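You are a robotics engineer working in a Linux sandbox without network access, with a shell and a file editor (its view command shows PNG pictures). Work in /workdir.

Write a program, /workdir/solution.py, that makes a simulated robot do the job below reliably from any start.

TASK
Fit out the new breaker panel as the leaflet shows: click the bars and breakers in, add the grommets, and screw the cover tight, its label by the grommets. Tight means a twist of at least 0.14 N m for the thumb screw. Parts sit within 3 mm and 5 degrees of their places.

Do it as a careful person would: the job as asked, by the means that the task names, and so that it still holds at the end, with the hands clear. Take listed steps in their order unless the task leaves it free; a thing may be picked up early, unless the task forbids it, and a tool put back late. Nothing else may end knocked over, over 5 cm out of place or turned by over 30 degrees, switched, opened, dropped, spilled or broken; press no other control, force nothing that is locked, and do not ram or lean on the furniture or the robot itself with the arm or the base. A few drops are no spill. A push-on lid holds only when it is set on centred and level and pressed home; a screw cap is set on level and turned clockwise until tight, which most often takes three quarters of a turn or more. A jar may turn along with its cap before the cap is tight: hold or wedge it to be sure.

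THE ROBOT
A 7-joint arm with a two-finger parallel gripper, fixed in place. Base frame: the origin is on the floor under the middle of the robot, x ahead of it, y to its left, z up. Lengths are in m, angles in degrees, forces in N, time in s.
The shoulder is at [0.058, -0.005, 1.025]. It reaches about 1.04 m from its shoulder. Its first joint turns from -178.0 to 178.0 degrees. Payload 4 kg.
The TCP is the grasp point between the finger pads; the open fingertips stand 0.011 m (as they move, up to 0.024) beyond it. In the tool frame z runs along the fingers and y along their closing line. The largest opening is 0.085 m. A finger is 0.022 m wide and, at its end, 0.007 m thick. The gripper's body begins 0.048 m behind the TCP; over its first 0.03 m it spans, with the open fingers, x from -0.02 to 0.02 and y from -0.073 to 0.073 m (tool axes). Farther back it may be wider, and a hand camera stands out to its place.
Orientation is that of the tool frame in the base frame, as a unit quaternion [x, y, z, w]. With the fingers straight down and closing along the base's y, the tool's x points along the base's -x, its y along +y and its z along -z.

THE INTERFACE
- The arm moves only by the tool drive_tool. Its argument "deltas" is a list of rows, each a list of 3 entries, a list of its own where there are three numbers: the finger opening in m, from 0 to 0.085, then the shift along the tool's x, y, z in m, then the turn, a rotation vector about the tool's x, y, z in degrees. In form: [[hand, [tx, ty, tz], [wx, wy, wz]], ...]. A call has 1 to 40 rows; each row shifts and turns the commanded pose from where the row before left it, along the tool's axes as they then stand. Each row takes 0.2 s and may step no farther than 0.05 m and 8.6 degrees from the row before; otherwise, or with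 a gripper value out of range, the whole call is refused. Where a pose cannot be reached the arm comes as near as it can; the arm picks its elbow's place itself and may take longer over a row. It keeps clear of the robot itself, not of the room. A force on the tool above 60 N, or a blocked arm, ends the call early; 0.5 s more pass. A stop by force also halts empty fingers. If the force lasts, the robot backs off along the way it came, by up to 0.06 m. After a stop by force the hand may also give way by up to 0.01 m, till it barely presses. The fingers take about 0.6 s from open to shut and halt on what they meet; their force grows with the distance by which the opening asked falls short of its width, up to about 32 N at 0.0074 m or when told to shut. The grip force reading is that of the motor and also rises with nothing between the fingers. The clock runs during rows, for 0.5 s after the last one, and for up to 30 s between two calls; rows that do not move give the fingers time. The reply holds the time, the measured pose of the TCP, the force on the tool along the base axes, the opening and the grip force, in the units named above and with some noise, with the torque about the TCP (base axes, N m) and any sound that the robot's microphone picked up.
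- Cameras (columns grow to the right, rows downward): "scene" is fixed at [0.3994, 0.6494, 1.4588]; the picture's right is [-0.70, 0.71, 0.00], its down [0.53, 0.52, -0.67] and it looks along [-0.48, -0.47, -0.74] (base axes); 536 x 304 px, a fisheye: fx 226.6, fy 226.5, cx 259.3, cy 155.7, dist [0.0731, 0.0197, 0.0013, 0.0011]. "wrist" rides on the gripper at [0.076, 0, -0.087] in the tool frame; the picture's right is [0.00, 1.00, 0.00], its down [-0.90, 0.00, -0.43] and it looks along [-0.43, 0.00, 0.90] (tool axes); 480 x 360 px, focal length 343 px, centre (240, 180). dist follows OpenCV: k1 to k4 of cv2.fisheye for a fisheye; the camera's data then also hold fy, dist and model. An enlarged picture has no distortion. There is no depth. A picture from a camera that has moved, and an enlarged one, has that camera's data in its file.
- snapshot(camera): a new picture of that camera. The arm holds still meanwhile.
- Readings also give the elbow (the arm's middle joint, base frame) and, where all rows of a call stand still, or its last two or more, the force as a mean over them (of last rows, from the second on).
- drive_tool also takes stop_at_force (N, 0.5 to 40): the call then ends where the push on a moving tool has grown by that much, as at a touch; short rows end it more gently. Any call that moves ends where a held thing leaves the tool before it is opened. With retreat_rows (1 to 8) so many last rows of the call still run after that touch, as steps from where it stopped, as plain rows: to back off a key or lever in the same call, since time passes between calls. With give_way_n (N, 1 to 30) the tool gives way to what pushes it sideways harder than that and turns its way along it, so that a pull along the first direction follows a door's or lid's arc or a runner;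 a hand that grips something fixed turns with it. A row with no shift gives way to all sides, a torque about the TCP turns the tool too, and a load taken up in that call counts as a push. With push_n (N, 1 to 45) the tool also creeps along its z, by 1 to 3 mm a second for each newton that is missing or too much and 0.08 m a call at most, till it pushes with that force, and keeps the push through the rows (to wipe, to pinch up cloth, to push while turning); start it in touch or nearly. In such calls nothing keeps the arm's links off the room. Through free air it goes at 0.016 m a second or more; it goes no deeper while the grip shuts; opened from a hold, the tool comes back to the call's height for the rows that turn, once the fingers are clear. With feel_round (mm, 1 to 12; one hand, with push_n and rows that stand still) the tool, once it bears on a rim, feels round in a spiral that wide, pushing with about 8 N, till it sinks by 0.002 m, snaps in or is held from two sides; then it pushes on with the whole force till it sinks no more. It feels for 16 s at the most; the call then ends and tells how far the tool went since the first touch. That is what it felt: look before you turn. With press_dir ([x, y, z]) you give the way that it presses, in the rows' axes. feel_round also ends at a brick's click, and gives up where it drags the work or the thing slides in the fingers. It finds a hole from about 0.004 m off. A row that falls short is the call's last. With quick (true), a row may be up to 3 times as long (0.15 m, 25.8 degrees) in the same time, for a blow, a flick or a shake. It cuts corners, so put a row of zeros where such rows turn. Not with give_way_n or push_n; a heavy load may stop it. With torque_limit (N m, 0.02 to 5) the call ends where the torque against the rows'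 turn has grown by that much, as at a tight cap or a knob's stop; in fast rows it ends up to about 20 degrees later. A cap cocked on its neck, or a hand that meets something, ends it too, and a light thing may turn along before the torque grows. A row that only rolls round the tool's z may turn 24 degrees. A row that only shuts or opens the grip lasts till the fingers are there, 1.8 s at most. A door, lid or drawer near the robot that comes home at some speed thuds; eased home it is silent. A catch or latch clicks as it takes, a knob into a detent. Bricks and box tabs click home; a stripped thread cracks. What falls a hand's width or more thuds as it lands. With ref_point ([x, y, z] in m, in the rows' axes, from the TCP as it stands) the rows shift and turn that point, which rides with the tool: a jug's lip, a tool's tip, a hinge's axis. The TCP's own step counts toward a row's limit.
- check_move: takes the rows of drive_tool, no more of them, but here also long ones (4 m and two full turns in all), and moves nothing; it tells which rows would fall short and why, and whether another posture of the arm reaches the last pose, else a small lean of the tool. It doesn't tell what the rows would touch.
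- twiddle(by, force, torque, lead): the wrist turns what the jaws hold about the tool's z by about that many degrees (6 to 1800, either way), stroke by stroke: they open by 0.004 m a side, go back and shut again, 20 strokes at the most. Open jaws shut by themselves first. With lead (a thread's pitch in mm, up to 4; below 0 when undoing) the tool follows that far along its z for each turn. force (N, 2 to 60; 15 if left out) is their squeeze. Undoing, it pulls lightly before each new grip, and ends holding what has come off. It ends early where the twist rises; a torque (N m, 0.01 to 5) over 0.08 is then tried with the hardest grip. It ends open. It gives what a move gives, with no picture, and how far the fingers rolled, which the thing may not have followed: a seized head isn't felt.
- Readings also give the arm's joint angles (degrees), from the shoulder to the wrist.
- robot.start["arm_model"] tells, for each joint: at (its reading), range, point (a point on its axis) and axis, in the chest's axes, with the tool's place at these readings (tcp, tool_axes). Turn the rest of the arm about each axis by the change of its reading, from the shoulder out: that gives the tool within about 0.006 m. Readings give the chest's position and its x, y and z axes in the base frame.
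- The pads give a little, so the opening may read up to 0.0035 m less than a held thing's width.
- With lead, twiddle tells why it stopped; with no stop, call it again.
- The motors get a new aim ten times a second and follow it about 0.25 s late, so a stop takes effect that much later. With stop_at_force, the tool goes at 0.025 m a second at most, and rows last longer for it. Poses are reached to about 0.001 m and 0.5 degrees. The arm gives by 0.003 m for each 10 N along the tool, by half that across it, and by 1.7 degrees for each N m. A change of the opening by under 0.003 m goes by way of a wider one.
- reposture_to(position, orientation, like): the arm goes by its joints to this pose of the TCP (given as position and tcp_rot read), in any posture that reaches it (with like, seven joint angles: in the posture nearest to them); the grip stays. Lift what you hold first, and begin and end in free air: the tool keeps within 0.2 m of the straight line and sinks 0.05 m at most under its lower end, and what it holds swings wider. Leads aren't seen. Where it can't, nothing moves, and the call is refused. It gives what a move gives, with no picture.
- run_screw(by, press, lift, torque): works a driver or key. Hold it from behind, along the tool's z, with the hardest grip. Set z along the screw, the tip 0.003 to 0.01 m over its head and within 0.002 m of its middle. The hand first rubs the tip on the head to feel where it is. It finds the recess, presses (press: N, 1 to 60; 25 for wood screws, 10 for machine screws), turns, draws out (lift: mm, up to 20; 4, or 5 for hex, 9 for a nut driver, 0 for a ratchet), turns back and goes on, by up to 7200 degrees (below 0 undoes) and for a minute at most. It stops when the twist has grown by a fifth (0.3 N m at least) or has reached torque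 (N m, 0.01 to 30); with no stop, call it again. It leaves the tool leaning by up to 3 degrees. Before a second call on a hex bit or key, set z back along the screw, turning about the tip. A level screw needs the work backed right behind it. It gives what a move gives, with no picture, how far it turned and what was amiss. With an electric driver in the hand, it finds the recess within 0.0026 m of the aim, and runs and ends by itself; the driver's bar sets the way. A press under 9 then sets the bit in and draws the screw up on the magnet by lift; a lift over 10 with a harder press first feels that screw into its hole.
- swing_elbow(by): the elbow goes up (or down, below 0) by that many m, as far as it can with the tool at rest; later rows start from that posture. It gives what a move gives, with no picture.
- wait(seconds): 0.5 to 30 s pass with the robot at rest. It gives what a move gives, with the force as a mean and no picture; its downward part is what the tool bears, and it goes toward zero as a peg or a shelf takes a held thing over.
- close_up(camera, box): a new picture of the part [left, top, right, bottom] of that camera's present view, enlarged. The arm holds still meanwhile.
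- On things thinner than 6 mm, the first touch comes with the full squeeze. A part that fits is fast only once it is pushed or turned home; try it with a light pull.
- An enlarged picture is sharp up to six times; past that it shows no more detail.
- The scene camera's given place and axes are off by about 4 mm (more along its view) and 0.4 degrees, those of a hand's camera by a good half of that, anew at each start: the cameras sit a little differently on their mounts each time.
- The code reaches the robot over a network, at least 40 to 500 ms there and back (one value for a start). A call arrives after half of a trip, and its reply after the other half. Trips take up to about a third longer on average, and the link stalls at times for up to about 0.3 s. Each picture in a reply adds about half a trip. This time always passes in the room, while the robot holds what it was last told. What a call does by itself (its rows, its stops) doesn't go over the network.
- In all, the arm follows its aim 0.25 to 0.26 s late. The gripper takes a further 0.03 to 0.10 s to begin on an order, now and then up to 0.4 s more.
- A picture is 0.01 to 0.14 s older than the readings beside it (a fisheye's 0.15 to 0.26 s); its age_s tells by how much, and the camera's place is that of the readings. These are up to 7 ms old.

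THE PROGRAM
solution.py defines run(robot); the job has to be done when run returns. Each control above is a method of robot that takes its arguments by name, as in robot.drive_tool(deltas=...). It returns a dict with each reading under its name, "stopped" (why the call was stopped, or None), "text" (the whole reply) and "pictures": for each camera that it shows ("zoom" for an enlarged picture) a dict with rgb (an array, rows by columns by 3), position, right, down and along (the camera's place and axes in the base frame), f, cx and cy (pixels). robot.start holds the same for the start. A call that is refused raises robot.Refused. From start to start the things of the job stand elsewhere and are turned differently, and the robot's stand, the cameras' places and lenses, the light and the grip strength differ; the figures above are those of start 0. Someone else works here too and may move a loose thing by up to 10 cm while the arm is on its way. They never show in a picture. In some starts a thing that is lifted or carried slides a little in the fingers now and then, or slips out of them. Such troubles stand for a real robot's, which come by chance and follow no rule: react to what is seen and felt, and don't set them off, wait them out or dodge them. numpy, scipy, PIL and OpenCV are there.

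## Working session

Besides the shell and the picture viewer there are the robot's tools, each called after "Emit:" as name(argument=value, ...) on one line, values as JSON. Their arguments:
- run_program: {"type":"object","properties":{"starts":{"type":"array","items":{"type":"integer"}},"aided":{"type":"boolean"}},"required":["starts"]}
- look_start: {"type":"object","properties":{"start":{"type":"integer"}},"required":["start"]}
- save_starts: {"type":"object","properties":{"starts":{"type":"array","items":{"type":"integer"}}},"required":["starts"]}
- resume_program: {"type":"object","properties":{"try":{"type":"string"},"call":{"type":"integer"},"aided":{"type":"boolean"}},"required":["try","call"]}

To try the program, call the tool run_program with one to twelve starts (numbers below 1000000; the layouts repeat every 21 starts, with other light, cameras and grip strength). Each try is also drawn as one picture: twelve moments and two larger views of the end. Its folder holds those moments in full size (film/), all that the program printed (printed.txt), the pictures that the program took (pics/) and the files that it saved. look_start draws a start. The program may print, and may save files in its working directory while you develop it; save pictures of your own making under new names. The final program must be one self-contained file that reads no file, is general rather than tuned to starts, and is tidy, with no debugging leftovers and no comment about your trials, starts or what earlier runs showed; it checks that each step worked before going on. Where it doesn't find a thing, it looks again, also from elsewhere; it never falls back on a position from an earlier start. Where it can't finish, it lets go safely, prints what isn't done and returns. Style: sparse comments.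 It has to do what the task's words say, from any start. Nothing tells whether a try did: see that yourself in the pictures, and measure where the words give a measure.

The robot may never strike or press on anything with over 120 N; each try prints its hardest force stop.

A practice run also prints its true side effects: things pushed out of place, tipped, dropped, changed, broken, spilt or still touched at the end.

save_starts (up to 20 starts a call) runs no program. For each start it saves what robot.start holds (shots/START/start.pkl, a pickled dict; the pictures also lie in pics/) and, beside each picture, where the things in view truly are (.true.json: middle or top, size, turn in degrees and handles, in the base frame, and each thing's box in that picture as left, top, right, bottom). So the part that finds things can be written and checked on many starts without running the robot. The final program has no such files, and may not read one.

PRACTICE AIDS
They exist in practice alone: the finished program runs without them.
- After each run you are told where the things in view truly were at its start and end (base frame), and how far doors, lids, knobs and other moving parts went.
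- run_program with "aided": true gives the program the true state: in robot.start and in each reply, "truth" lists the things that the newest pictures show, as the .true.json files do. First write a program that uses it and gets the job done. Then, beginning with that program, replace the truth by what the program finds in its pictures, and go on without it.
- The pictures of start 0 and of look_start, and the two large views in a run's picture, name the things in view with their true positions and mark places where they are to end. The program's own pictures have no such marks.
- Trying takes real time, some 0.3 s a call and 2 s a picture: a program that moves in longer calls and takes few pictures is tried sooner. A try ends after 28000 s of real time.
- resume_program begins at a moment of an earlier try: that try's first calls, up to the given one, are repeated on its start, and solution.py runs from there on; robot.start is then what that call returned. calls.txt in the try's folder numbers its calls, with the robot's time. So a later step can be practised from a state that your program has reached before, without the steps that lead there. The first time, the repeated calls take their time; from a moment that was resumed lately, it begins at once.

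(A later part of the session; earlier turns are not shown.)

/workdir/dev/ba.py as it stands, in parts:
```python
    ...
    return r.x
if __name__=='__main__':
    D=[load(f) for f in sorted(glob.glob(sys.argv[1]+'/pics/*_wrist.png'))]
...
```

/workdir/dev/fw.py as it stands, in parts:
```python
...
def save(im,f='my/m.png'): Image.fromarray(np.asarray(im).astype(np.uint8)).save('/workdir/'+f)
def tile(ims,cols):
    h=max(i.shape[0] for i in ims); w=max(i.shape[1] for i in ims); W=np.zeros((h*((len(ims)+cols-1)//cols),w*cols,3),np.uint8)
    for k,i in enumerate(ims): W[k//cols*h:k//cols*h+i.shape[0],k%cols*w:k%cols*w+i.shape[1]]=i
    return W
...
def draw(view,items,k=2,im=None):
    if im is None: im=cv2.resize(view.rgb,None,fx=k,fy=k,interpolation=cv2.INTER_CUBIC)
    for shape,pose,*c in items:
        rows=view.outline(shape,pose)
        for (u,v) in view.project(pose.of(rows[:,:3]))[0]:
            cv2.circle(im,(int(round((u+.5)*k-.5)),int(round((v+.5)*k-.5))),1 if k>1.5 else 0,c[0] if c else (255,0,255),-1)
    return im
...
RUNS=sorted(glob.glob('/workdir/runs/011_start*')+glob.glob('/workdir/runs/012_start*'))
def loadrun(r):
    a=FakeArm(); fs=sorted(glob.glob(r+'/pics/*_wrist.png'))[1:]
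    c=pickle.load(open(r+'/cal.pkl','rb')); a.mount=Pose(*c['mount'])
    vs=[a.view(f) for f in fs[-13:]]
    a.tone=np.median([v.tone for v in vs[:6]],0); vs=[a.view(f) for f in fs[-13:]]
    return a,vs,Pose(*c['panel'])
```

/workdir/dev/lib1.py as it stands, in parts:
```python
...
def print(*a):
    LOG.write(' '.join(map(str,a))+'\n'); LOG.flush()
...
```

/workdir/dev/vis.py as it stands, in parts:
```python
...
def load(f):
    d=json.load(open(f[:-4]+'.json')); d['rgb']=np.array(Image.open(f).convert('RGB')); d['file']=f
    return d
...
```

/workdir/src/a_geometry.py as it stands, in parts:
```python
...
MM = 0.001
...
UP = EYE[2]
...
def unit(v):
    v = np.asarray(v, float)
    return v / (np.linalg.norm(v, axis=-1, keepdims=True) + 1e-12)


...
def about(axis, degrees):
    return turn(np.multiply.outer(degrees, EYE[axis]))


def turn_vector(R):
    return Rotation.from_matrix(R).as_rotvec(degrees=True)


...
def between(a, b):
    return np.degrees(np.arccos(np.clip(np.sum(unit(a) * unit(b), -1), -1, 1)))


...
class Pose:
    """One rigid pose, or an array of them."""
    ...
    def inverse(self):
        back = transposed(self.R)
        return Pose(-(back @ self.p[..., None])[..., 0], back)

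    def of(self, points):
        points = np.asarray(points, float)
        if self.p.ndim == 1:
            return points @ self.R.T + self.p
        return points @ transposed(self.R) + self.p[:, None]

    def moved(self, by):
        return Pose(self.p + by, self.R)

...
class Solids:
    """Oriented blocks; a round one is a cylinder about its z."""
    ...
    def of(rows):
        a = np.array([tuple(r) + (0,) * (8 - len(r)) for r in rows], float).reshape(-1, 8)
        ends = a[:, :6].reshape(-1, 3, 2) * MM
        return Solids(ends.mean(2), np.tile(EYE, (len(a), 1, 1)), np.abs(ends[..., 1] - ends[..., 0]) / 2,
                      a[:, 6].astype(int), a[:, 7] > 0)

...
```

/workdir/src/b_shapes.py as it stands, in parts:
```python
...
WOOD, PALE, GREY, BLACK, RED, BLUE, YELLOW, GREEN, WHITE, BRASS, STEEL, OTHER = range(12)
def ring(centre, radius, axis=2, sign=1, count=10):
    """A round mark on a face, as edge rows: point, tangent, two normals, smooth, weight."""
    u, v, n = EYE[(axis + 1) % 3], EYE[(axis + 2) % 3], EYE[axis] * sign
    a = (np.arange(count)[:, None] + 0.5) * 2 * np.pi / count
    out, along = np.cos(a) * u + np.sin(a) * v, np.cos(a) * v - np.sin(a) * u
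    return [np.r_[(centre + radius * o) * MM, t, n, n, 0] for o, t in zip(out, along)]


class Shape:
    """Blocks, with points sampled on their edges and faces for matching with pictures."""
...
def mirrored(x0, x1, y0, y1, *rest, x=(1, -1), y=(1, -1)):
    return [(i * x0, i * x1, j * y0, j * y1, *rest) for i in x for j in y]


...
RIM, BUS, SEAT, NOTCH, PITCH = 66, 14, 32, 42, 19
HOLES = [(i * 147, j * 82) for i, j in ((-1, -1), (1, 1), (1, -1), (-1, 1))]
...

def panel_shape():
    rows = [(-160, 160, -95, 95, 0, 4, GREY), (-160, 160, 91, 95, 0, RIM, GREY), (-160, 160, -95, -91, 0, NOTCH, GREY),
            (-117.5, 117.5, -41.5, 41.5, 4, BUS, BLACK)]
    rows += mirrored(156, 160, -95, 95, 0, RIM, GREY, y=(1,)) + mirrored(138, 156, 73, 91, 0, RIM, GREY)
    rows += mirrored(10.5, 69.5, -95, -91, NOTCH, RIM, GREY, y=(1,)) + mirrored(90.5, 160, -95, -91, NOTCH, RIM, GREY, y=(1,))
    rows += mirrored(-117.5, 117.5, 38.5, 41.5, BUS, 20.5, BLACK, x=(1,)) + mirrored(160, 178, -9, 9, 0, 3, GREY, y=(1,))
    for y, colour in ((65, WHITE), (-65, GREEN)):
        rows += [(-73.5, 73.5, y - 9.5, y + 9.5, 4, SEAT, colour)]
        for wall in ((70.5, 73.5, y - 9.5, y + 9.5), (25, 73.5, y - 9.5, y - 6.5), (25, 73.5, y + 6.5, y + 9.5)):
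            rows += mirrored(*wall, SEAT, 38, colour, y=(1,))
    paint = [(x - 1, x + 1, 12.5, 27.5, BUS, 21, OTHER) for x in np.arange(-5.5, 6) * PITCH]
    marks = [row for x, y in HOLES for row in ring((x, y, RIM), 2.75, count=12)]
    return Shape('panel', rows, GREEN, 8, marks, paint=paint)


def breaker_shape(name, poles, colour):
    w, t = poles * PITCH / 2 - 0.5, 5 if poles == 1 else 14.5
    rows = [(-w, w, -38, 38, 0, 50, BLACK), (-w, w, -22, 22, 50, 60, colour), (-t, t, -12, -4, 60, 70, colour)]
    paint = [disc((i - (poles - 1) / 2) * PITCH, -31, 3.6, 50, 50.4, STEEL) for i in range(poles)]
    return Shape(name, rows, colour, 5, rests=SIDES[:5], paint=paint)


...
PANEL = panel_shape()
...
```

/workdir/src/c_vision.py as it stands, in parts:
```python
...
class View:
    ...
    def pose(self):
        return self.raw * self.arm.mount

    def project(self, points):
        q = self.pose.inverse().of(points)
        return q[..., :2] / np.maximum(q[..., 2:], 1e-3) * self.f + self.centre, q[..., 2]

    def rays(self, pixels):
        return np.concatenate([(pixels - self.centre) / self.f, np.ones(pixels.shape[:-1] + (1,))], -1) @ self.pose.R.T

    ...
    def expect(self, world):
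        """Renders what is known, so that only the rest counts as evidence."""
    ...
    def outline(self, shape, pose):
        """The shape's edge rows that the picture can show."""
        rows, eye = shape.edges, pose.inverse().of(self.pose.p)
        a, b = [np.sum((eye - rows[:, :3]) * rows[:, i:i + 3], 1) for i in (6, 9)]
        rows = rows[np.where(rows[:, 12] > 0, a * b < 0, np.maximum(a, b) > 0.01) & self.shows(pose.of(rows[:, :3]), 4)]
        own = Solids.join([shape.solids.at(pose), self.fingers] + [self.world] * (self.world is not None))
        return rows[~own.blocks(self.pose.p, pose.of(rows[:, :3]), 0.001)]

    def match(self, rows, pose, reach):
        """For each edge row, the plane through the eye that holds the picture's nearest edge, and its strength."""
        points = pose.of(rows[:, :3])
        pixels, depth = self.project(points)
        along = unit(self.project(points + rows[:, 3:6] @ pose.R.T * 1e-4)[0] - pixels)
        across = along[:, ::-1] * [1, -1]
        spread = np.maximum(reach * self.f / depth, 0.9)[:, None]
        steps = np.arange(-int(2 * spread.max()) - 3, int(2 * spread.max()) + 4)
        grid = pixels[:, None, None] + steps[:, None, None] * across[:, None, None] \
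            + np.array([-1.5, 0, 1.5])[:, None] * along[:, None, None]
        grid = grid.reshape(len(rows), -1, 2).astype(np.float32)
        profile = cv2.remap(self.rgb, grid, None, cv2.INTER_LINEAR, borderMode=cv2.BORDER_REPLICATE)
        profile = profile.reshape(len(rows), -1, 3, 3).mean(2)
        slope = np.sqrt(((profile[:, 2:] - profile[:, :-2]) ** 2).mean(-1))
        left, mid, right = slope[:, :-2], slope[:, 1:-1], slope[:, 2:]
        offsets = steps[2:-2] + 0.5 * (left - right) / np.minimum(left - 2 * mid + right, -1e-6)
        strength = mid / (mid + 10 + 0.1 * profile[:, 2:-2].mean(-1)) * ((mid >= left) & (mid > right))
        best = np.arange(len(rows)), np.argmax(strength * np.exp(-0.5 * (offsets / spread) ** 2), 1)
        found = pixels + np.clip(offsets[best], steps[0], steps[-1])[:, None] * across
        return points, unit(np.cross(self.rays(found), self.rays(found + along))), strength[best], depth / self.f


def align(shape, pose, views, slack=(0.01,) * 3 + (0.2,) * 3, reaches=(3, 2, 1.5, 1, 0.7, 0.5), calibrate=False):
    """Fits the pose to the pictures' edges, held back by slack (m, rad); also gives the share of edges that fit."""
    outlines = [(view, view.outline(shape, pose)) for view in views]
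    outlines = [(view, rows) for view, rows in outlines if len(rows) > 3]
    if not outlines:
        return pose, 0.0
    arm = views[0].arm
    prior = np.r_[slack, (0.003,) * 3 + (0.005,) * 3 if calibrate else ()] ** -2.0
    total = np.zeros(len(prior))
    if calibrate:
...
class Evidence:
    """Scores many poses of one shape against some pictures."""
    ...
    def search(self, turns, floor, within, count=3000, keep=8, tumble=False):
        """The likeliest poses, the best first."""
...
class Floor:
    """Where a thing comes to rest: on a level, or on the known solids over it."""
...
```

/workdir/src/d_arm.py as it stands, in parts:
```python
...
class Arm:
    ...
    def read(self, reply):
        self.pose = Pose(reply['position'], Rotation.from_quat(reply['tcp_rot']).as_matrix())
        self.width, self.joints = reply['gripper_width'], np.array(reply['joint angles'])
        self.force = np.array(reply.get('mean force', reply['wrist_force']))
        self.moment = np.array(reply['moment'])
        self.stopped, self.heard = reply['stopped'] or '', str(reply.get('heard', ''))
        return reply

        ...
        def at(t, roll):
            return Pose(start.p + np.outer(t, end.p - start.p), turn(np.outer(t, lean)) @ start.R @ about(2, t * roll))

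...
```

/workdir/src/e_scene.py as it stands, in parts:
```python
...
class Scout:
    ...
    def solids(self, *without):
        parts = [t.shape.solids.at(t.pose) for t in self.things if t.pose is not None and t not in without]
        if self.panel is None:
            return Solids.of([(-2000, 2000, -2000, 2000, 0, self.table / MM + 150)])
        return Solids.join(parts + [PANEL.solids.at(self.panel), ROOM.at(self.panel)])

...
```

View /workdir/my/m.png

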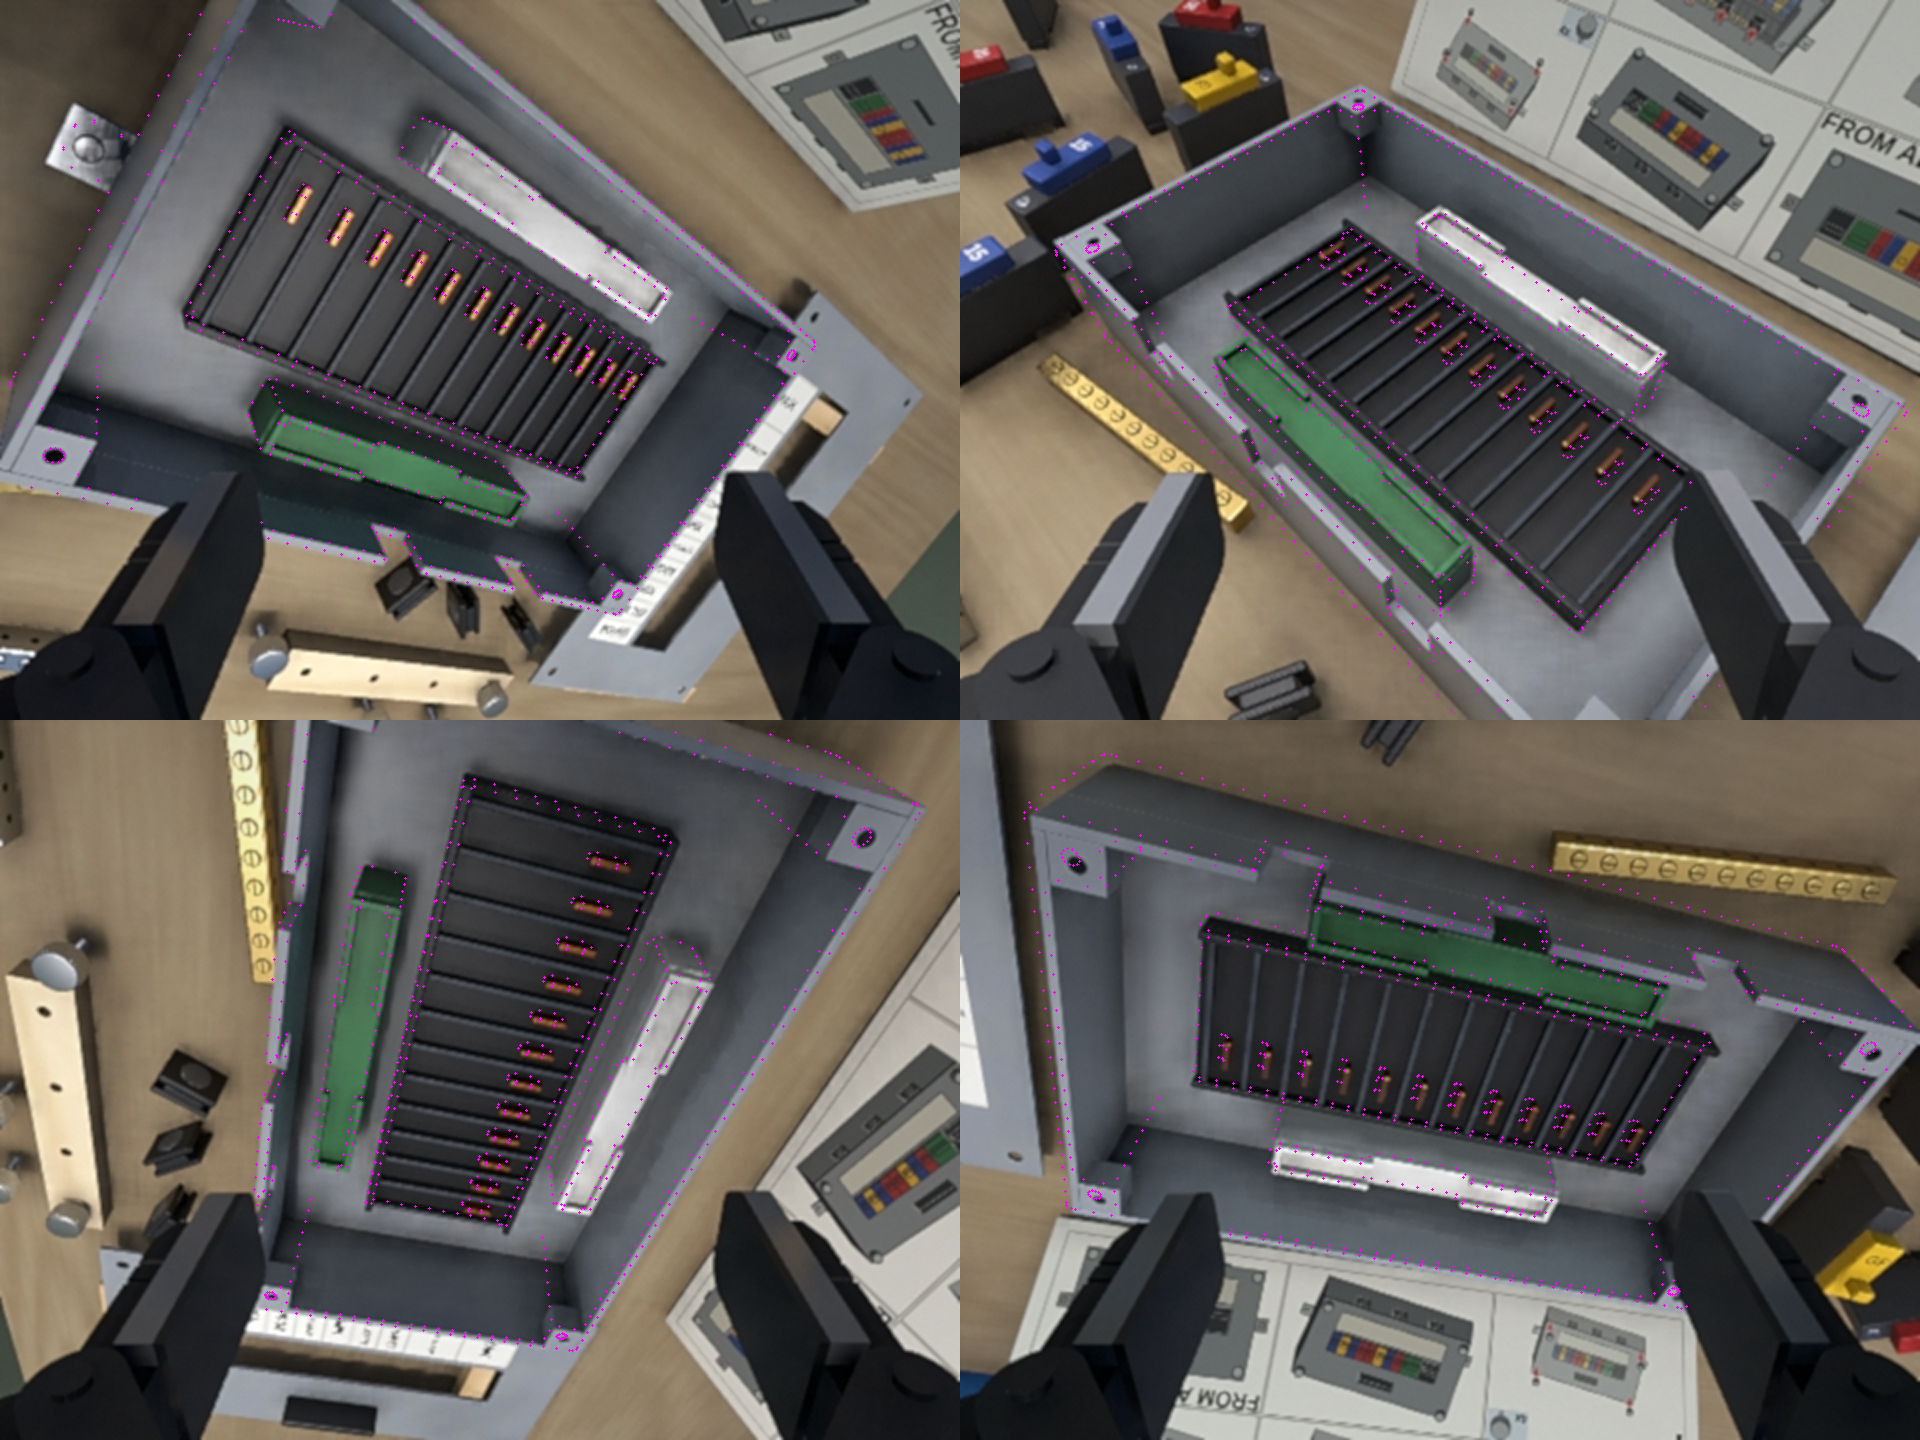

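```bash
cd /workdir; python3 - <<'E'
p='/workdir/src/c_vision.py'; s=open(p).read()
old=s[s.index("    def match(self, rows, pose, reach):"):s.index("def align(")]
new='''    def match(self, rows, pose, reach):
        """For each edge row, the plane through the eye that holds the picture's edge, and its strength.
        Over a long reach the rows first vote on one shift for all."""
        points = pose.of(rows[:, :3])
        pixels, depth = self.project(points)
        along = unit(self.project(points + rows[:, 3:6] @ pose.R.T * 1e-4)[0] - pixels)
        across = along[:, ::-1] * [1, -1]
        scale = self.f / np.median(depth)
        spread, leap = max(min(reach, 0.0015) * scale, 0.9), int(reach * scale * 1.3) * (reach > 0.002)
        steps = np.arange(-int(2 * spread + 1.5 * leap) - 3, int(2 * spread + 1.5 * leap) + 4)
        grid = pixels[:, None, None] + steps[:, None, None] * across[:, None, None] \\
            + np.array([-1.5, 0, 1.5])[:, None] * along[:, None, None]
        grid = grid.reshape(len(rows), -1, 2).astype(np.float32)
        profile = cv2.remap(self.rgb, grid, None, cv2.INTER_LINEAR, borderMode=cv2.BORDER_REPLICATE)
        profile = profile.reshape(len(rows), -1, 3, 3).mean(2)
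        slope = np.sqrt(((profile[:, 2:] - profile[:, :-2]) ** 2).mean(-1))
        left, mid, right = slope[:, :-2], slope[:, 1:-1], slope[:, 2:]
        offsets = steps[2:-2] + 0.5 * (left - right) / np.minimum(left - 2 * mid + right, -1e-6)
        strength = mid / (mid + 10 + 0.1 * profile[:, 2:-2].mean(-1)) * ((mid >= left) & (mid > right))
        index, shift = np.arange(len(rows)), 0
        if leap:
            votes = cv2.GaussianBlur(strength, (0, 1), 0.5 + 0.0004 * scale)
            shifts = np.array(list(itertools.product(np.linspace(-leap, leap, 2 * min(leap, 12) + 1), repeat=2)))
            sums = votes[index, (shifts @ across.T).round().astype(int) - steps[2]].sum(1)
            shift = across @ shifts[np.argmax(sums * (1 - 0.05 * (shifts ** 2).sum(1) / leap ** 2))][:, None]
        best = index, np.argmax(strength * np.exp(-0.5 * ((offsets - shift) / spread) ** 2), 1)
        found = pixels + np.clip(offsets[best], steps[0], steps[-1])[:, None] * across
        return points, unit(np.cross(self.rays(found), self.rays(found + along))), strength[best], depth / self.f


'''
s=s.replace(old,new); open(p,'w').write(s)
p='/workdir/src/b_shapes.py'; s=open(p).read()
s=s.replace("mirrored(138, 156, 73, 91, 0, RIM, GREY)","mirrored(138, 156, 73, 91, 52, RIM, GREY)")
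open(p,'w').write(s)
E
cat > dev/t3.py <<'E'
from fw import *
np.set_printoptions(suppress=True,linewidth=200)
acc={}
def resid(shape,pose,vs,acc):
    for v in vs:
        rows=v.outline(shape,pose)
        if len(rows)<4: continue
        pts,n,st,gr=v.match(rows,pose,0.0012); miss=np.sum(n*(pts-v.pose.p),1); nl=n@pose.R
        for r,m,k,w in zip(rows,miss,nl,st):
            ax=np.abs(r[3:6]).argmax()
            if abs(r[3+ax])<0.999 or w<0.25: continue
            q=r[:3]*1000; sg=np.array([np.sign(q[0]) or 1,np.sign(q[1]) or 1,1]); q=q*sg
            o=[i for i in range(3) if i!=ax]
            acc.setdefault(('xyz'[ax],)+tuple(np.round(q[o],1)),[]).append(np.r_[(k*sg)[o],-m*1000,w])
def report(acc,least=60):
    for k,a in sorted(acc.items()):
        a=np.array(a)
        if len(a)<least: continue
        d=np.zeros(2)
        for it in range(20):
            w=a[:,3]**2/(1+((a[:,:2]@d-a[:,2])/0.4)**2)**2; d=np.linalg.solve(a[:,:2].T*w@a[:,:2]+0.5*np.eye(2),a[:,:2].T@(w*a[:,2]))
        print(k[0],*k[1:],'n',len(a),'d',d.round(2),'str',a[:,3].mean().round(2),'in',(np.abs(a[:,:2]@d-a[:,2])<0.5).mean().round(2))
if __name__=='__main__':
  for r in RUNS:
    a,vs,P=loadrun(r); vs=vs[:6]; a.mount=Pose(); P2=P.moved(np.array([.003,-.003,.003]))
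    for k in range(2): P2,q=align(PANEL,Pose(P2.p,about(2,P2.yaw)),vs,(0.01,0.01,0.003,.002,.002,.1),((10,7,5,4,3,3),(3,2,1.5,1,.7,.5,.5))[k],True)
    print(r[-8:],P2.p.round(4),round(P2.yaw,2),round(q,2),(a.mount.p*1000).round(1),turn_vector(a.mount.R).round(2),[round(float(align(PANEL,P2,[v],(1e-6,)*6,(0.5,))[1]),2) for v in vs])
    resid(PANEL,P2,vs,acc)
    pickle.dump(dict(panel=(P2.p,P2.R),mount=(a.mount.p,a.mount.R)),open(r+'/cal.pkl','wb'))
  report(acc,250)
E
cd dev; python3 t3.py
```

```text
1_start0 [0.7701 0.0639 0.7402] -44.87 0.81 [-0.3 -1.   1. ] [ 0.11 -0.12 -0.13] [0.73, 0.82, 0.84, 0.85, 0.82, 0.83]
1_start1 [ 0.5408 -0.4505  0.7403] -89.94 0.83 [-0.9  0.1  2. ] [-0.14  0.14  0.13] [0.79, 0.84, 0.82, 0.86, 0.86, 0.82]
_start24 [ 0.5397 -0.45    0.7404] -90.31 0.84 [-2.5  2.2 -0.1] [ 0.07 -0.11  0.  ] [0.81, 0.84, 0.83, 0.87, 0.83, 0.83]
_start25 [0.6652 0.1695 0.7404] -45.02 0.8 [-2.8 -0.4  4.1] [ 0.14 -0.39  0.04] [0.77, 0.83, 0.81, 0.81, 0.81, 0.79]
_start26 [0.6652 0.1696 0.7406] -44.96 0.82 [-0.1  1.4  1.3] [0.1  0.06 0.12] [0.78, 0.85, 0.81, 0.83, 0.82, 0.82]
_start28 [ 0.539  -0.4501  0.7402] -90.04 0.81 [ 0.4 -0.2  0.2] [ 0.14  0.32 -0.04] [0.78, 0.82, 0.76, 0.85, 0.84, 0.79]
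_start30 [0.7352 0.2412 0.7404] -44.9 0.8 [-1.2 -2.2 -6.7] [-0.16 -0.26  0.09] [0.8, 0.78, 0.84, 0.77, 0.82, 0.75]
_start31 [ 0.4902 -0.3503  0.7403] -89.76 0.84 [ 1.7  0.6 -0.4] [-0.24 -0.04  0.17] [0.84, 0.85, 0.82, 0.82, 0.83, 0.86]
_start32 [0.7706 0.135  0.7403] -45.05 0.83 [-0.9  1.7 -2.4] [-0.05  0.03 -0.06] [0.78, 0.84, 0.84, 0.85, 0.83, 0.85]
_start35 [0.771  0.0637 0.7402] -44.92 0.81 [ 2.5  0.1 -3.2] [-0.04  0.17 -0.1 ] [0.72, 0.83, 0.86, 0.82, 0.83, 0.8]
_start40 [0.7353 0.0992 0.7403] -44.92 0.78 [-1.  -0.6  0.2] [ 0.14  0.09 -0.04] [0.69, 0.78, 0.79, 0.77, 0.83, 0.8]
x 38.5 20.5 n 3695 d [ 1.04 -1.09] str 0.62 in 0.62
x 41.5 4.0 n 1060 d [1.4  2.01] str 0.73 in 0.82
x 41.5 20.5 n 3810 d [1.29 0.39] str 0.69 in 0.64
x 55.5 4.0 n 1297 d [-0.23  2.13] str 0.56 in 0.65
x 55.5 32.0 n 792 d [ 0.24 -0.31] str 0.75 in 0.81
x 55.5 38.0 n 1584 d [-0.02 -0.92] str 0.75 in 0.85
x 58.5 38.0 n 1442 d [-0.25 -0.9 ] str 0.61 in 0.59
x 71.5 38.0 n 1408 d [ 0.59 -1.68] str 0.66 in 0.72
x 73.0 52.0 n 301 d [-0.02 -1.2 ] str 0.6 in 0.79
x 73.0 66.0 n 404 d [-0.07  0.08] str 0.81 in 0.99
x 74.5 4.0 n 501 d [0.05 2.05] str 0.72 in 0.96
x 74.5 32.0 n 792 d [-0.27  0.19] str 0.77 in 0.88
x 74.5 38.0 n 1584 d [ 0.04 -0.34] str 0.76 in 0.9
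x 91.0 42.0 n 332 d [-0.01 -0.01] str 0.74 in 0.95
x 91.0 66.0 n 3699 d [0.01 0.03] str 0.74 in 0.96
x 95.0 0.0 n 2018 d [0.07 1.72] str 0.6 in 0.79
x 95.0 42.0 n 302 d [-0.01  0.1 ] str 0.66 in 0.88
x 95.0 66.0 n 4337 d [-0.03  0.07] str 0.66 in 0.93
y 8.5 21.0 n 264 d [-0.44 -0.48] str 0.8 in 0.89
y 10.5 21.0 n 264 d [ 0.44 -0.37] str 0.8 in 0.89
y 27.5 21.0 n 264 d [-0.45 -0.62] str 0.8 in 0.88
y 29.5 21.0 n 264 d [ 0.46 -0.31] str 0.81 in 0.86
y 46.5 21.0 n 264 d [-0.42 -0.67] str 0.8 in 0.89
y 48.5 21.0 n 264 d [ 0.46 -0.18] str 0.81 in 0.84
y 65.5 21.0 n 264 d [-0.39 -0.76] str 0.8 in 0.86
y 67.5 21.0 n 264 d [ 0.45 -0.08] str 0.81 in 0.84
y 70.5 38.0 n 509 d [ 0.18 -1.27] str 0.7 in 0.86
y 73.5 38.0 n 526 d [ 0.12 -0.5 ] str 0.74 in 0.75
y 84.5 21.0 n 264 d [-0.34 -0.83] str 0.8 in 0.87
y 86.5 21.0 n 264 d [0.42 0.01] str 0.8 in 0.85
y 103.5 21.0 n 264 d [-0.27 -0.95] str 0.8 in 0.88
y 105.5 21.0 n 264 d [0.39 0.14] str 0.8 in 0.84
y 117.5 4.0 n 379 d [-0.14  0.77] str 0.61 in 0.64
y 117.5 14.0 n 1245 d [-1.3   2.98] str 0.7 in 0.4
y 138.0 52.0 n 277 d [-0.02 -1.38] str 0.57 in 0.82
y 138.0 66.0 n 419 d [ 0.04 -0.12] str 0.81 in 0.97
y 156.0 66.0 n 1836 d [ 0.26 -0.34] str 0.76 in 0.96
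y 160.0 0.0 n 549 d [-0.18 -0.06] str 0.55 in 0.42
y 160.0 66.0 n 2430 d [-0.14  0.24] str 0.68 in 0.87
z 10.5 91.0 n 298 d [0.05 0.1 ] str 0.66 in 0.68
z 10.5 95.0 n 273 d [ 0.19 -0.11] str 0.65 in 0.8
z 69.5 91.0 n 268 d [-0.05  0.12] str 0.65 in 0.72
z 73.5 55.5 n 1105 d [0.28 0.08] str 0.6 in 0.57
z 73.5 74.5 n 796 d [-0.24 -0.01] str 0.66 in 0.62
z 90.5 91.0 n 271 d [0.12 0.  ] str 0.64 in 0.67
z 90.5 95.0 n 264 d [ 0.15 -0.19] str 0.63 in 0.78
z 117.5 41.5 n 250 d [0.83 1.44] str 0.65 in 0.46
z 138.0 73.0 n 401 d [-0.05  0.09] str 0.52 in 0.57
z 160.0 95.0 n 785 d [-0.03 -0.09] str 0.6 in 0.67
```

```bash
cd /workdir; python3 - <<'E'
p='/workdir/src/b_shapes.py'; s=open(p).read()
old=s[s.index("def panel_shape"):s.index("def breaker_shape")]
new='''def panel_shape():
    rows = [(-160, 160, -95, 95, 1, 6, GREY), (-160, 160, 91, 95, 1, RIM, GREY), (-160, 160, -95, -91, 1, NOTCH, GREY),
            (-115, 115, -42.7, 42.7, 6, BUS, BLACK)]
    rows += mirrored(156, 160, -95, 95, 1, RIM, GREY, y=(1,)) + mirrored(138, 156, 73, 91, 51, RIM, GREY)
    rows += mirrored(10.5, 69.5, -95, -91, NOTCH, RIM, GREY, y=(1,)) + mirrored(90.5, 160, -95, -91, NOTCH, RIM, GREY, y=(1,))
    rows += mirrored(-118, 118, 39.3, 42.7, 6, 20.3, BLACK, x=(1,)) + mirrored(160, 178, -9, 9, 0, 3, GREY, y=(1,))
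    for y, colour in ((65, WHITE), (-65, GREEN)):
        rows += [(-73.5, 73.5, y - 9.5, y + 9.5, 6, SEAT, colour)]
        for wall in ((70.5, 73.5, y - 9.5, y + 9.5), (25, 73.5, y - 9.5, y - 6.5), (25, 73.5, y + 6.5, y + 9.5)):
            rows += mirrored(*wall, SEAT, 37.5, colour, y=(1,))
    paint = [(x - 1.4, x + 1.4, 12.5, 27.5, BUS, 20.5, OTHER) for x in np.arange(-5.5, 6) * PITCH]
    marks = [row for x, y in HOLES for row in ring((x, y, RIM), 2.75, count=12)]
    return Shape('panel', rows, GREEN, 8, marks, paint=paint)


'''
s=s.replace(old,new); open(p,'w').write(s)
E
cd dev; python3 t3.py | awk '/start/{print} /^[xyz] /{ if (($6!="") ) print}' | head -11 ; cd ..; python3 - <<'E'
import glob,json,collections
seen={}
for f in glob.glob('/workdir/shots/*/pics/*.true.json')+glob.glob('/workdir/runs/*/pics/*.true.json'):
    for t in json.load(open(f))['things']:
        seen.setdefault(t['name'],[]).append((f,t))
for k,v in seen.items(): print(k,len(v),v[0][1])
print(sorted({(f.split('/')[3],tuple(t['centre']),t['yaw'],t['tilt']) for f,t in seen.get('leaflet',[])}))
print(collections.Counter((t['centre'][2],t['tilt']) for f,t in seen['thumb screw']))
print(collections.Counter((t['centre'][2],t['tilt']) for f,t in seen['panel cover']))
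E
ls runs/012_start24 runs/012_start24/pics | head -30 | tr '\n' ' '
```

```text
1_start0 [0.77   0.0639 0.7404] -44.84 0.84 [-0.4 -0.8  0.9] [ 0.13 -0.11 -0.17] [0.74, 0.87, 0.88, 0.9, 0.86, 0.84]
1_start1 [ 0.5408 -0.4506  0.7403] -89.87 0.87 [-0.9 -0.1  2. ] [-0.17  0.14  0.07] [0.86, 0.9, 0.84, 0.87, 0.91, 0.86]
_start24 [ 0.5397 -0.45    0.7405] -90.25 0.88 [-2.6  2.1 -0.2] [ 0.05 -0.1  -0.06] [0.86, 0.9, 0.84, 0.87, 0.89, 0.88]
_start25 [0.6651 0.1696 0.7404] -45.05 0.86 [-2.6 -0.5  4.2] [ 0.13 -0.42  0.08] [0.81, 0.88, 0.85, 0.88, 0.88, 0.87]
_start26 [0.6651 0.1696 0.7406] -45.0 0.86 [0.1 1.4 1.4] [0.1  0.03 0.17] [0.81, 0.89, 0.85, 0.88, 0.88, 0.88]
_start28 [ 0.5389 -0.4501  0.7403] -90.01 0.85 [ 0.6 -0.2  0.2] [ 0.14  0.3  -0.07] [0.83, 0.88, 0.77, 0.89, 0.88, 0.87]
_start30 [0.7352 0.2412 0.7405] -44.91 0.86 [-1.1 -2.2 -6.7] [-0.15 -0.29  0.1 ] [0.86, 0.83, 0.88, 0.84, 0.88, 0.83]
_start31 [ 0.4902 -0.3503  0.7402] -89.74 0.88 [ 1.8  0.5 -0.4] [-0.25 -0.06  0.16] [0.88, 0.9, 0.83, 0.88, 0.9, 0.89]
_start32 [0.7705 0.135  0.7404] -45.04 0.88 [-0.9  1.6 -2.4] [-0.08  0.02 -0.08] [0.83, 0.9, 0.88, 0.9, 0.89, 0.91]
_start35 [0.771  0.0638 0.7403] -44.9 0.84 [ 2.4  0.1 -3.3] [-0.05  0.18 -0.12] [0.75, 0.89, 0.85, 0.85, 0.9, 0.86]
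_start40 [0.7354 0.0992 0.7404] -44.88 0.82 [-1.  -0.4  0.3] [ 0.16  0.09 -0.08] [0.73, 0.84, 0.8, 0.84, 0.9, 0.86]
cable grommet 108 {'name': 'cable grommet', 'centre': [0.342, -0.446, 0.752], 'size': [0.03, 0.013, 0.024], 'yaw': -159.0, 'tilt': 0, 'foot_top_z': [0.74, 0.764]}
panel cover 40 {'name': 'panel cover', 'centre': [0.432, -0.836, 0.763], 'size': [0.32, 0.19, 0.025], 'yaw': 79.0, 'tilt': 6, 'foot_top_z': [0.74, 0.786]}
neutral bar 40 {'name': 'neutral bar', 'centre': [0.329, -0.331, 0.748], 'size': [0.14, 0.012, 0.016], 'yaw': 49.0, 'tilt': 0, 'foot_top_z': [0.74, 0.756], 'box': [0, 0, 25, 16]}
ground bar 40 {'name': 'ground bar', 'centre': [0.427, -0.296, 0.748], 'size': [0.14, 0.012, 0.016], 'yaw': -98.0, 'tilt': 0, 'foot_top_z': [0.74, 0.756], 'box': [0, 51, 80, 74]}
main breaker 40 {'name': 'main breaker', 'centre': [0.343, -0.192, 0.775], 'size': [0.037, 0.076, 0.07], 'yaw': -52.0, 'tilt': 0, 'foot_top_z': [0.74, 0.81], 'box': [70, 0, 128, 20]}
double breaker 40 {'name': 'double breaker', 'centre': [0.337, -0.065, 0.775], 'size': [0.037, 0.076, 0.07], 'yaw': 149.0, 'tilt': 0, 'foot_top_z': [0.74, 0.81], 'box': [218, 0, 233, 8]}
breaker 320 {'name': 'breaker', 'centre': [0.713, -0.238, 0.775], 'size': [0.018, 0.076, 0.07], 'yaw': -115.0, 'tilt': 0, 'foot_top_z': [0.74, 0.81], 'box': [105, 232, 119, 254]}
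thumb screw 10 {'name': 'thumb screw', 'centre': [0.584, 0.067, 0.754], 'size': [0.019, 0.019, 0.028], 'yaw': -66.0, 'tilt': 0, 'foot_top_z': [0.74, 0.768], 'box': [218, 182, 235, 200]}
[]
Counter({(0.754, 0): 10})
Counter({(0.77, 0): 26, (0.764, 4): 4, (0.763, 6): 2, (0.762, 5): 2, (0.77, 8): 2, (0.765, 6): 2, (0.752, 0): 2})
runs/012_start24: cal.pkl calls.txt film film.png log.txt pics printed.txt solution.py  runs/012_start24/pics: 000_scene.json 000_scene.png 000_wrist.json 000_wrist.png 005_wrist.json 005_wrist.png 008_wrist.json 008_wrist.png 011_wrist.json 011_wrist.png 013_wrist.json 013_wrist.png 016_wrist.json 016_wrist.png 019_wrist.json 019_wrist.png 021_wrist.json 021_wrist.png 024_wrist.json 
```

```bash
cd /workdir/dev; cat > t4.py <<'E'
from fw import *
def ortho(v,frame,xr,yr,z,res):
    X,Y=np.meshgrid(np.arange(xr[0],xr[1],res)+res/2,np.arange(yr[1],yr[0],-res)-res/2)
    uv=v.project(frame.of(np.dstack([X,Y,0*X+z])*MM))[0].astype(np.float32)
    return cv2.remap(v.rgb,uv,None,cv2.INTER_CUBIC)
def grid(im,xr,yr,res,step):
    im=im.copy()
    for x in range(int(np.ceil(xr[0]/step))*step,int(xr[1]),step):
        k=int((x-xr[0])/res); im[::4,k]=(0,255,255); cv2.putText(im,str(x),(k+1,10),0,0.35,(255,0,255),1)
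    for y in range(int(np.ceil(yr[0]/step)+1)*step,int(yr[1]),step):
        k=int((yr[1]-y)/res); im[k,::4]=(0,255,255); cv2.putText(im,str(y),(0,k-1),0,0.35,(255,0,255),1)
    return im
if __name__=='__main__':
    ims=[]
    for n in (0,2,4,6,7,9):
        a,vs,P=loadrun(RUNS[n]); xr,yr=(-750,750),(-420,480)
        st=np.array([ortho(v,P,xr,yr,0,1.6)*(ortho(type('V',(),dict(project=v.project,rgb=np.repeat(cv2.resize((v.expect(Solids.of([])).depth>0.01).astype(np.uint8),None,fx=2,fy=2)[...,None],3,2)))(),P,xr,yr,0,1.6)>0) for v in [vs[0]]+vs[6:12]]).astype(float)
        st[st.sum(-1)==0]=np.nan
        ims.append(grid(np.nan_to_num(np.nanmedian(st,0)).astype(np.uint8),xr,yr,1.6,100))
    save(tile(ims,2))
E
python3 t4.py 2>/dev/null
```

```text
(no output)
```

View /workdir/my/m.png

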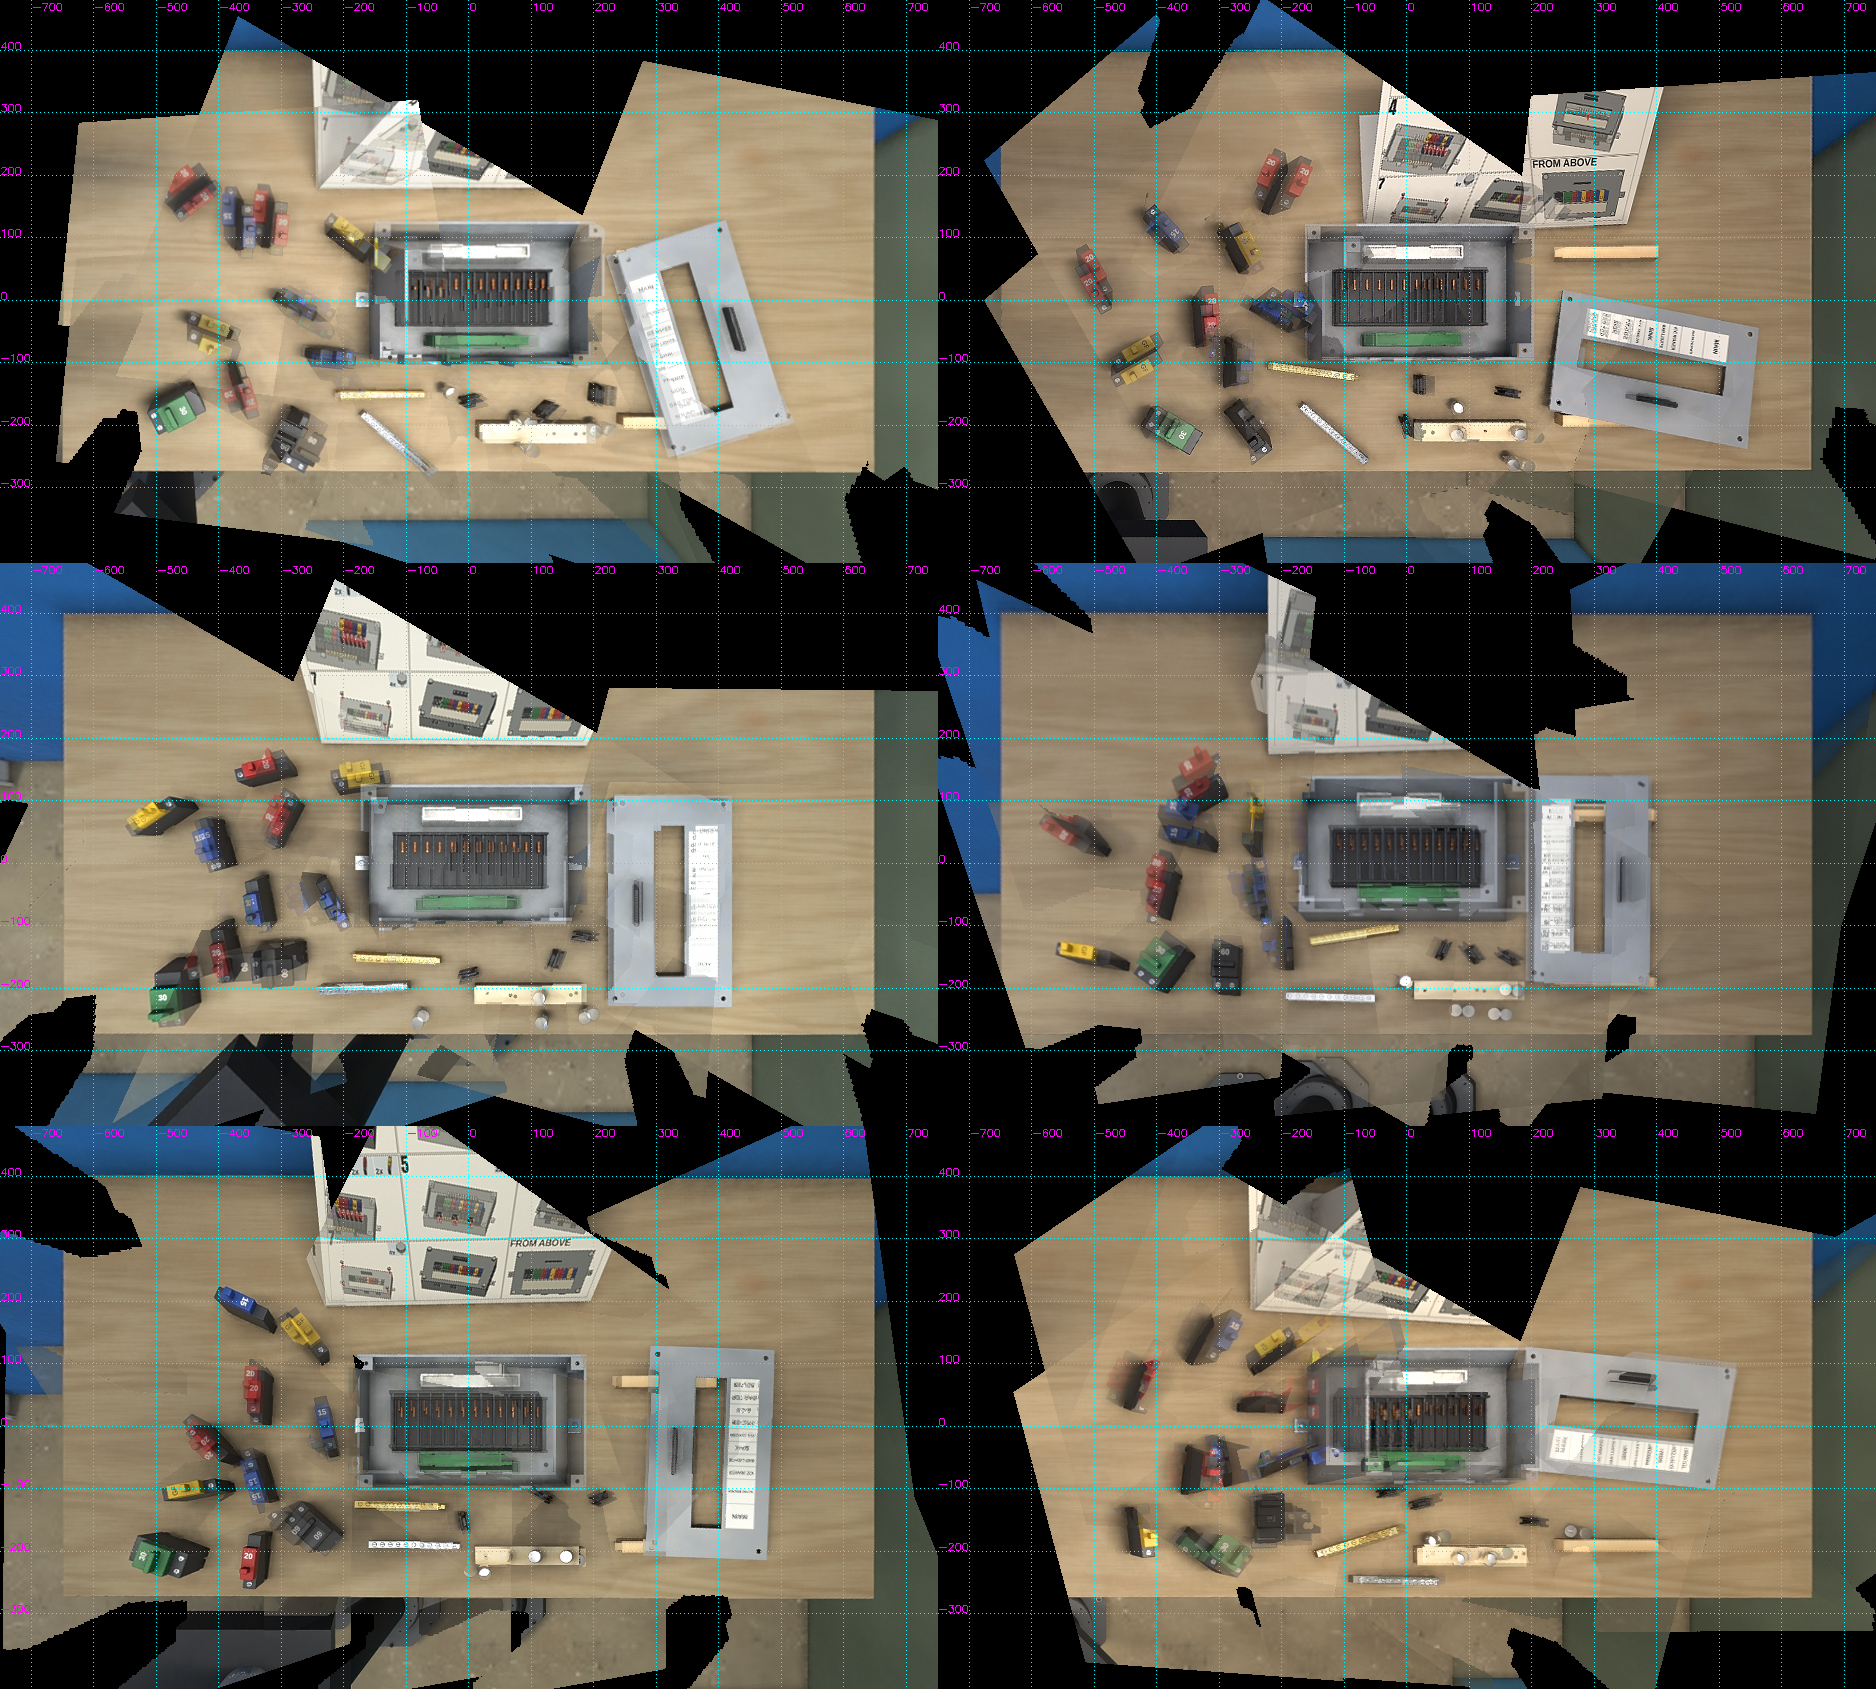

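```bash
cd /workdir/dev; cat > t5.py <<'E'
from fw import *
from t3 import resid,report
from t4 import ortho,grid
np.set_printoptions(suppress=True,linewidth=200)
rng=np.random.default_rng(0)
STRIP=Shape('strip',[(-85,85,-14,14,0,15,PALE)],PALE,8)
REST=Shape('rest',[(-80,80,-8,8,0,18,PALE)],PALE,8)
acc1,acc2={},{}
ims=[]
for r in RUNS:
    a,vs,P=loadrun(r); W=PANEL.solids.at(P)
    for v in vs: v.expect(W)
    out=[]
    for sh,xy,acc in ((STRIP,(100,-205),acc1),(REST,(320,-190),acc2),(REST,(320,72),acc2)):
        p=P*Pose([xy[0]*MM,xy[1]*MM,0])
        p,q=align(sh,p,vs,(0.01,0.01,1e-5,1e-5,1e-5,1e-5),(8,6,4,3,2,1,.7)); out+=[((P.inverse()*p).p[:2]*1000).round(1),round(q,2)]
        if q>0.5: resid(sh,p,vs,acc)
    best=[]
    for L,th in ((310,59),(330,54),(376,45),(350,50)):
        LF=Shape('leaflet',[(-210,210,0,L,-2,0,WHITE)],WHITE,14)
        e=Evidence(LF,[vs[0],vs[6],vs[12],vs[2]],rng)
        res=e.search(lambda n:about(2,P.yaw+rng.uniform(-15,15,n))@about(0,th),Floor(0.74),lambda p:P.inverse().of(p)[:,1]>0.12,2000,3)
        p,q=align(LF,res[0],vs,(0.02,0.02,0.002,.05,.05,.05),(20,15,10,8,6,4,3,2,1)); l=P.inverse()*p
        best.append((round(q,2),L,(l.p*1000).round(),round(l.yaw),round(float(between(l.R[:,2],UP)),1)))
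        if L==330: ims.append(draw(vs[12],[(LF,p)],1))
    print(r[-8:],*out,*max(best,key=lambda b:b[0]))
report(acc1,30); print(); report(acc2,30)
save(tile(ims,4))
E
python3 t5.py
```

```text
1_start0 [  95.3 -205.8] 0.83 [ 315.3 -188.1] 0.53 [316.1  71.6] 0.14 0.84 310 [-33. 177.   5.] 0 60.2
1_start1 [  95.3 -205.2] 0.89 [ 314.8 -187.6] 0.89 [315.6  68.1] 0.21 0.74 310 [ 81. 191.   3.] 2 60.8
_start24 [  95.7 -205.3] 0.86 [ 315.5 -188.1] 0.38 [315.2  69. ] 0.78 0.58 330 [145. 117.   3.] 3 54.1
_start25 [  95.2 -205.2] 0.88 [ 315. -187.] 0.83 [315.5  68.4] 0.4 0.92 310 [ 35. 187.   5.] 1 60.1
_start26 [  95.3 -205.3] 0.9 [ 318.1 -183.4] 0.25 [311.  63.] 0.29 0.9 310 [-24. 187.   6.] -1 60.0
_start28 [  95.6 -205.2] 0.92 [ 314.9 -187.1] 0.87 [315.1  67.4] 0.77 0.75 376 [ 69. 178.   6.] 5 43.4
_start30 [  95.  -205.1] 0.85 [ 314.5 -188.7] 0.5 [314.2  74.2] 0.38 0.89 310 [-11. 175.   6.] 2 59.7
_start31 [  95.  -205.9] 0.86 [ 315.5 -188.6] 0.47 [314.9  67. ] 0.41 0.55 330 [-17. 200.   2.] 4 53.5
_start32 [  95.2 -205.1] 0.88 [ 315.3 -188.4] 0.55 [315.3  69. ] 0.35 0.88 310 [-92. 184.   6.] 2 57.3
_start35 [  95.4 -205.4] 0.87 [ 315.5 -188. ] 0.83 [311.3  70.6] 0.22 0.88 310 [-39. 169.   6.] -4 60.1
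_start40 [  95.4 -205.5] 0.83 [ 315.3 -187.9] 0.53 [315.3  66.9] 0.46 0.77 376 [ 30. 189.   6.] -2 43.1
x 14.0 0.0 n 1063 d [0.2  0.26] str 0.75 in 0.68
x 14.0 15.0 n 2024 d [0.35 0.7 ] str 0.78 in 0.82
y 85.0 0.0 n 173 d [-0.14 -0.24] str 0.69 in 0.61
y 85.0 15.0 n 388 d [0.43 0.87] str 0.75 in 0.74
z 85.0 14.0 n 275 d [ 0.02 -0.04] str 0.66 in 0.56

x 8.0 0.0 n 566 d [0.06 0.14] str 0.66 in 0.64
x 8.0 18.0 n 1085 d [ 0.14 -0.04] str 0.75 in 0.47
y 80.0 0.0 n 55 d [-0.31  0.65] str 0.69 in 0.82
y 80.0 18.0 n 102 d [-0.04 -0.24] str 0.72 in 0.75
z 80.0 8.0 n 156 d [-0.06  0.26] str 0.62 in 0.47
```

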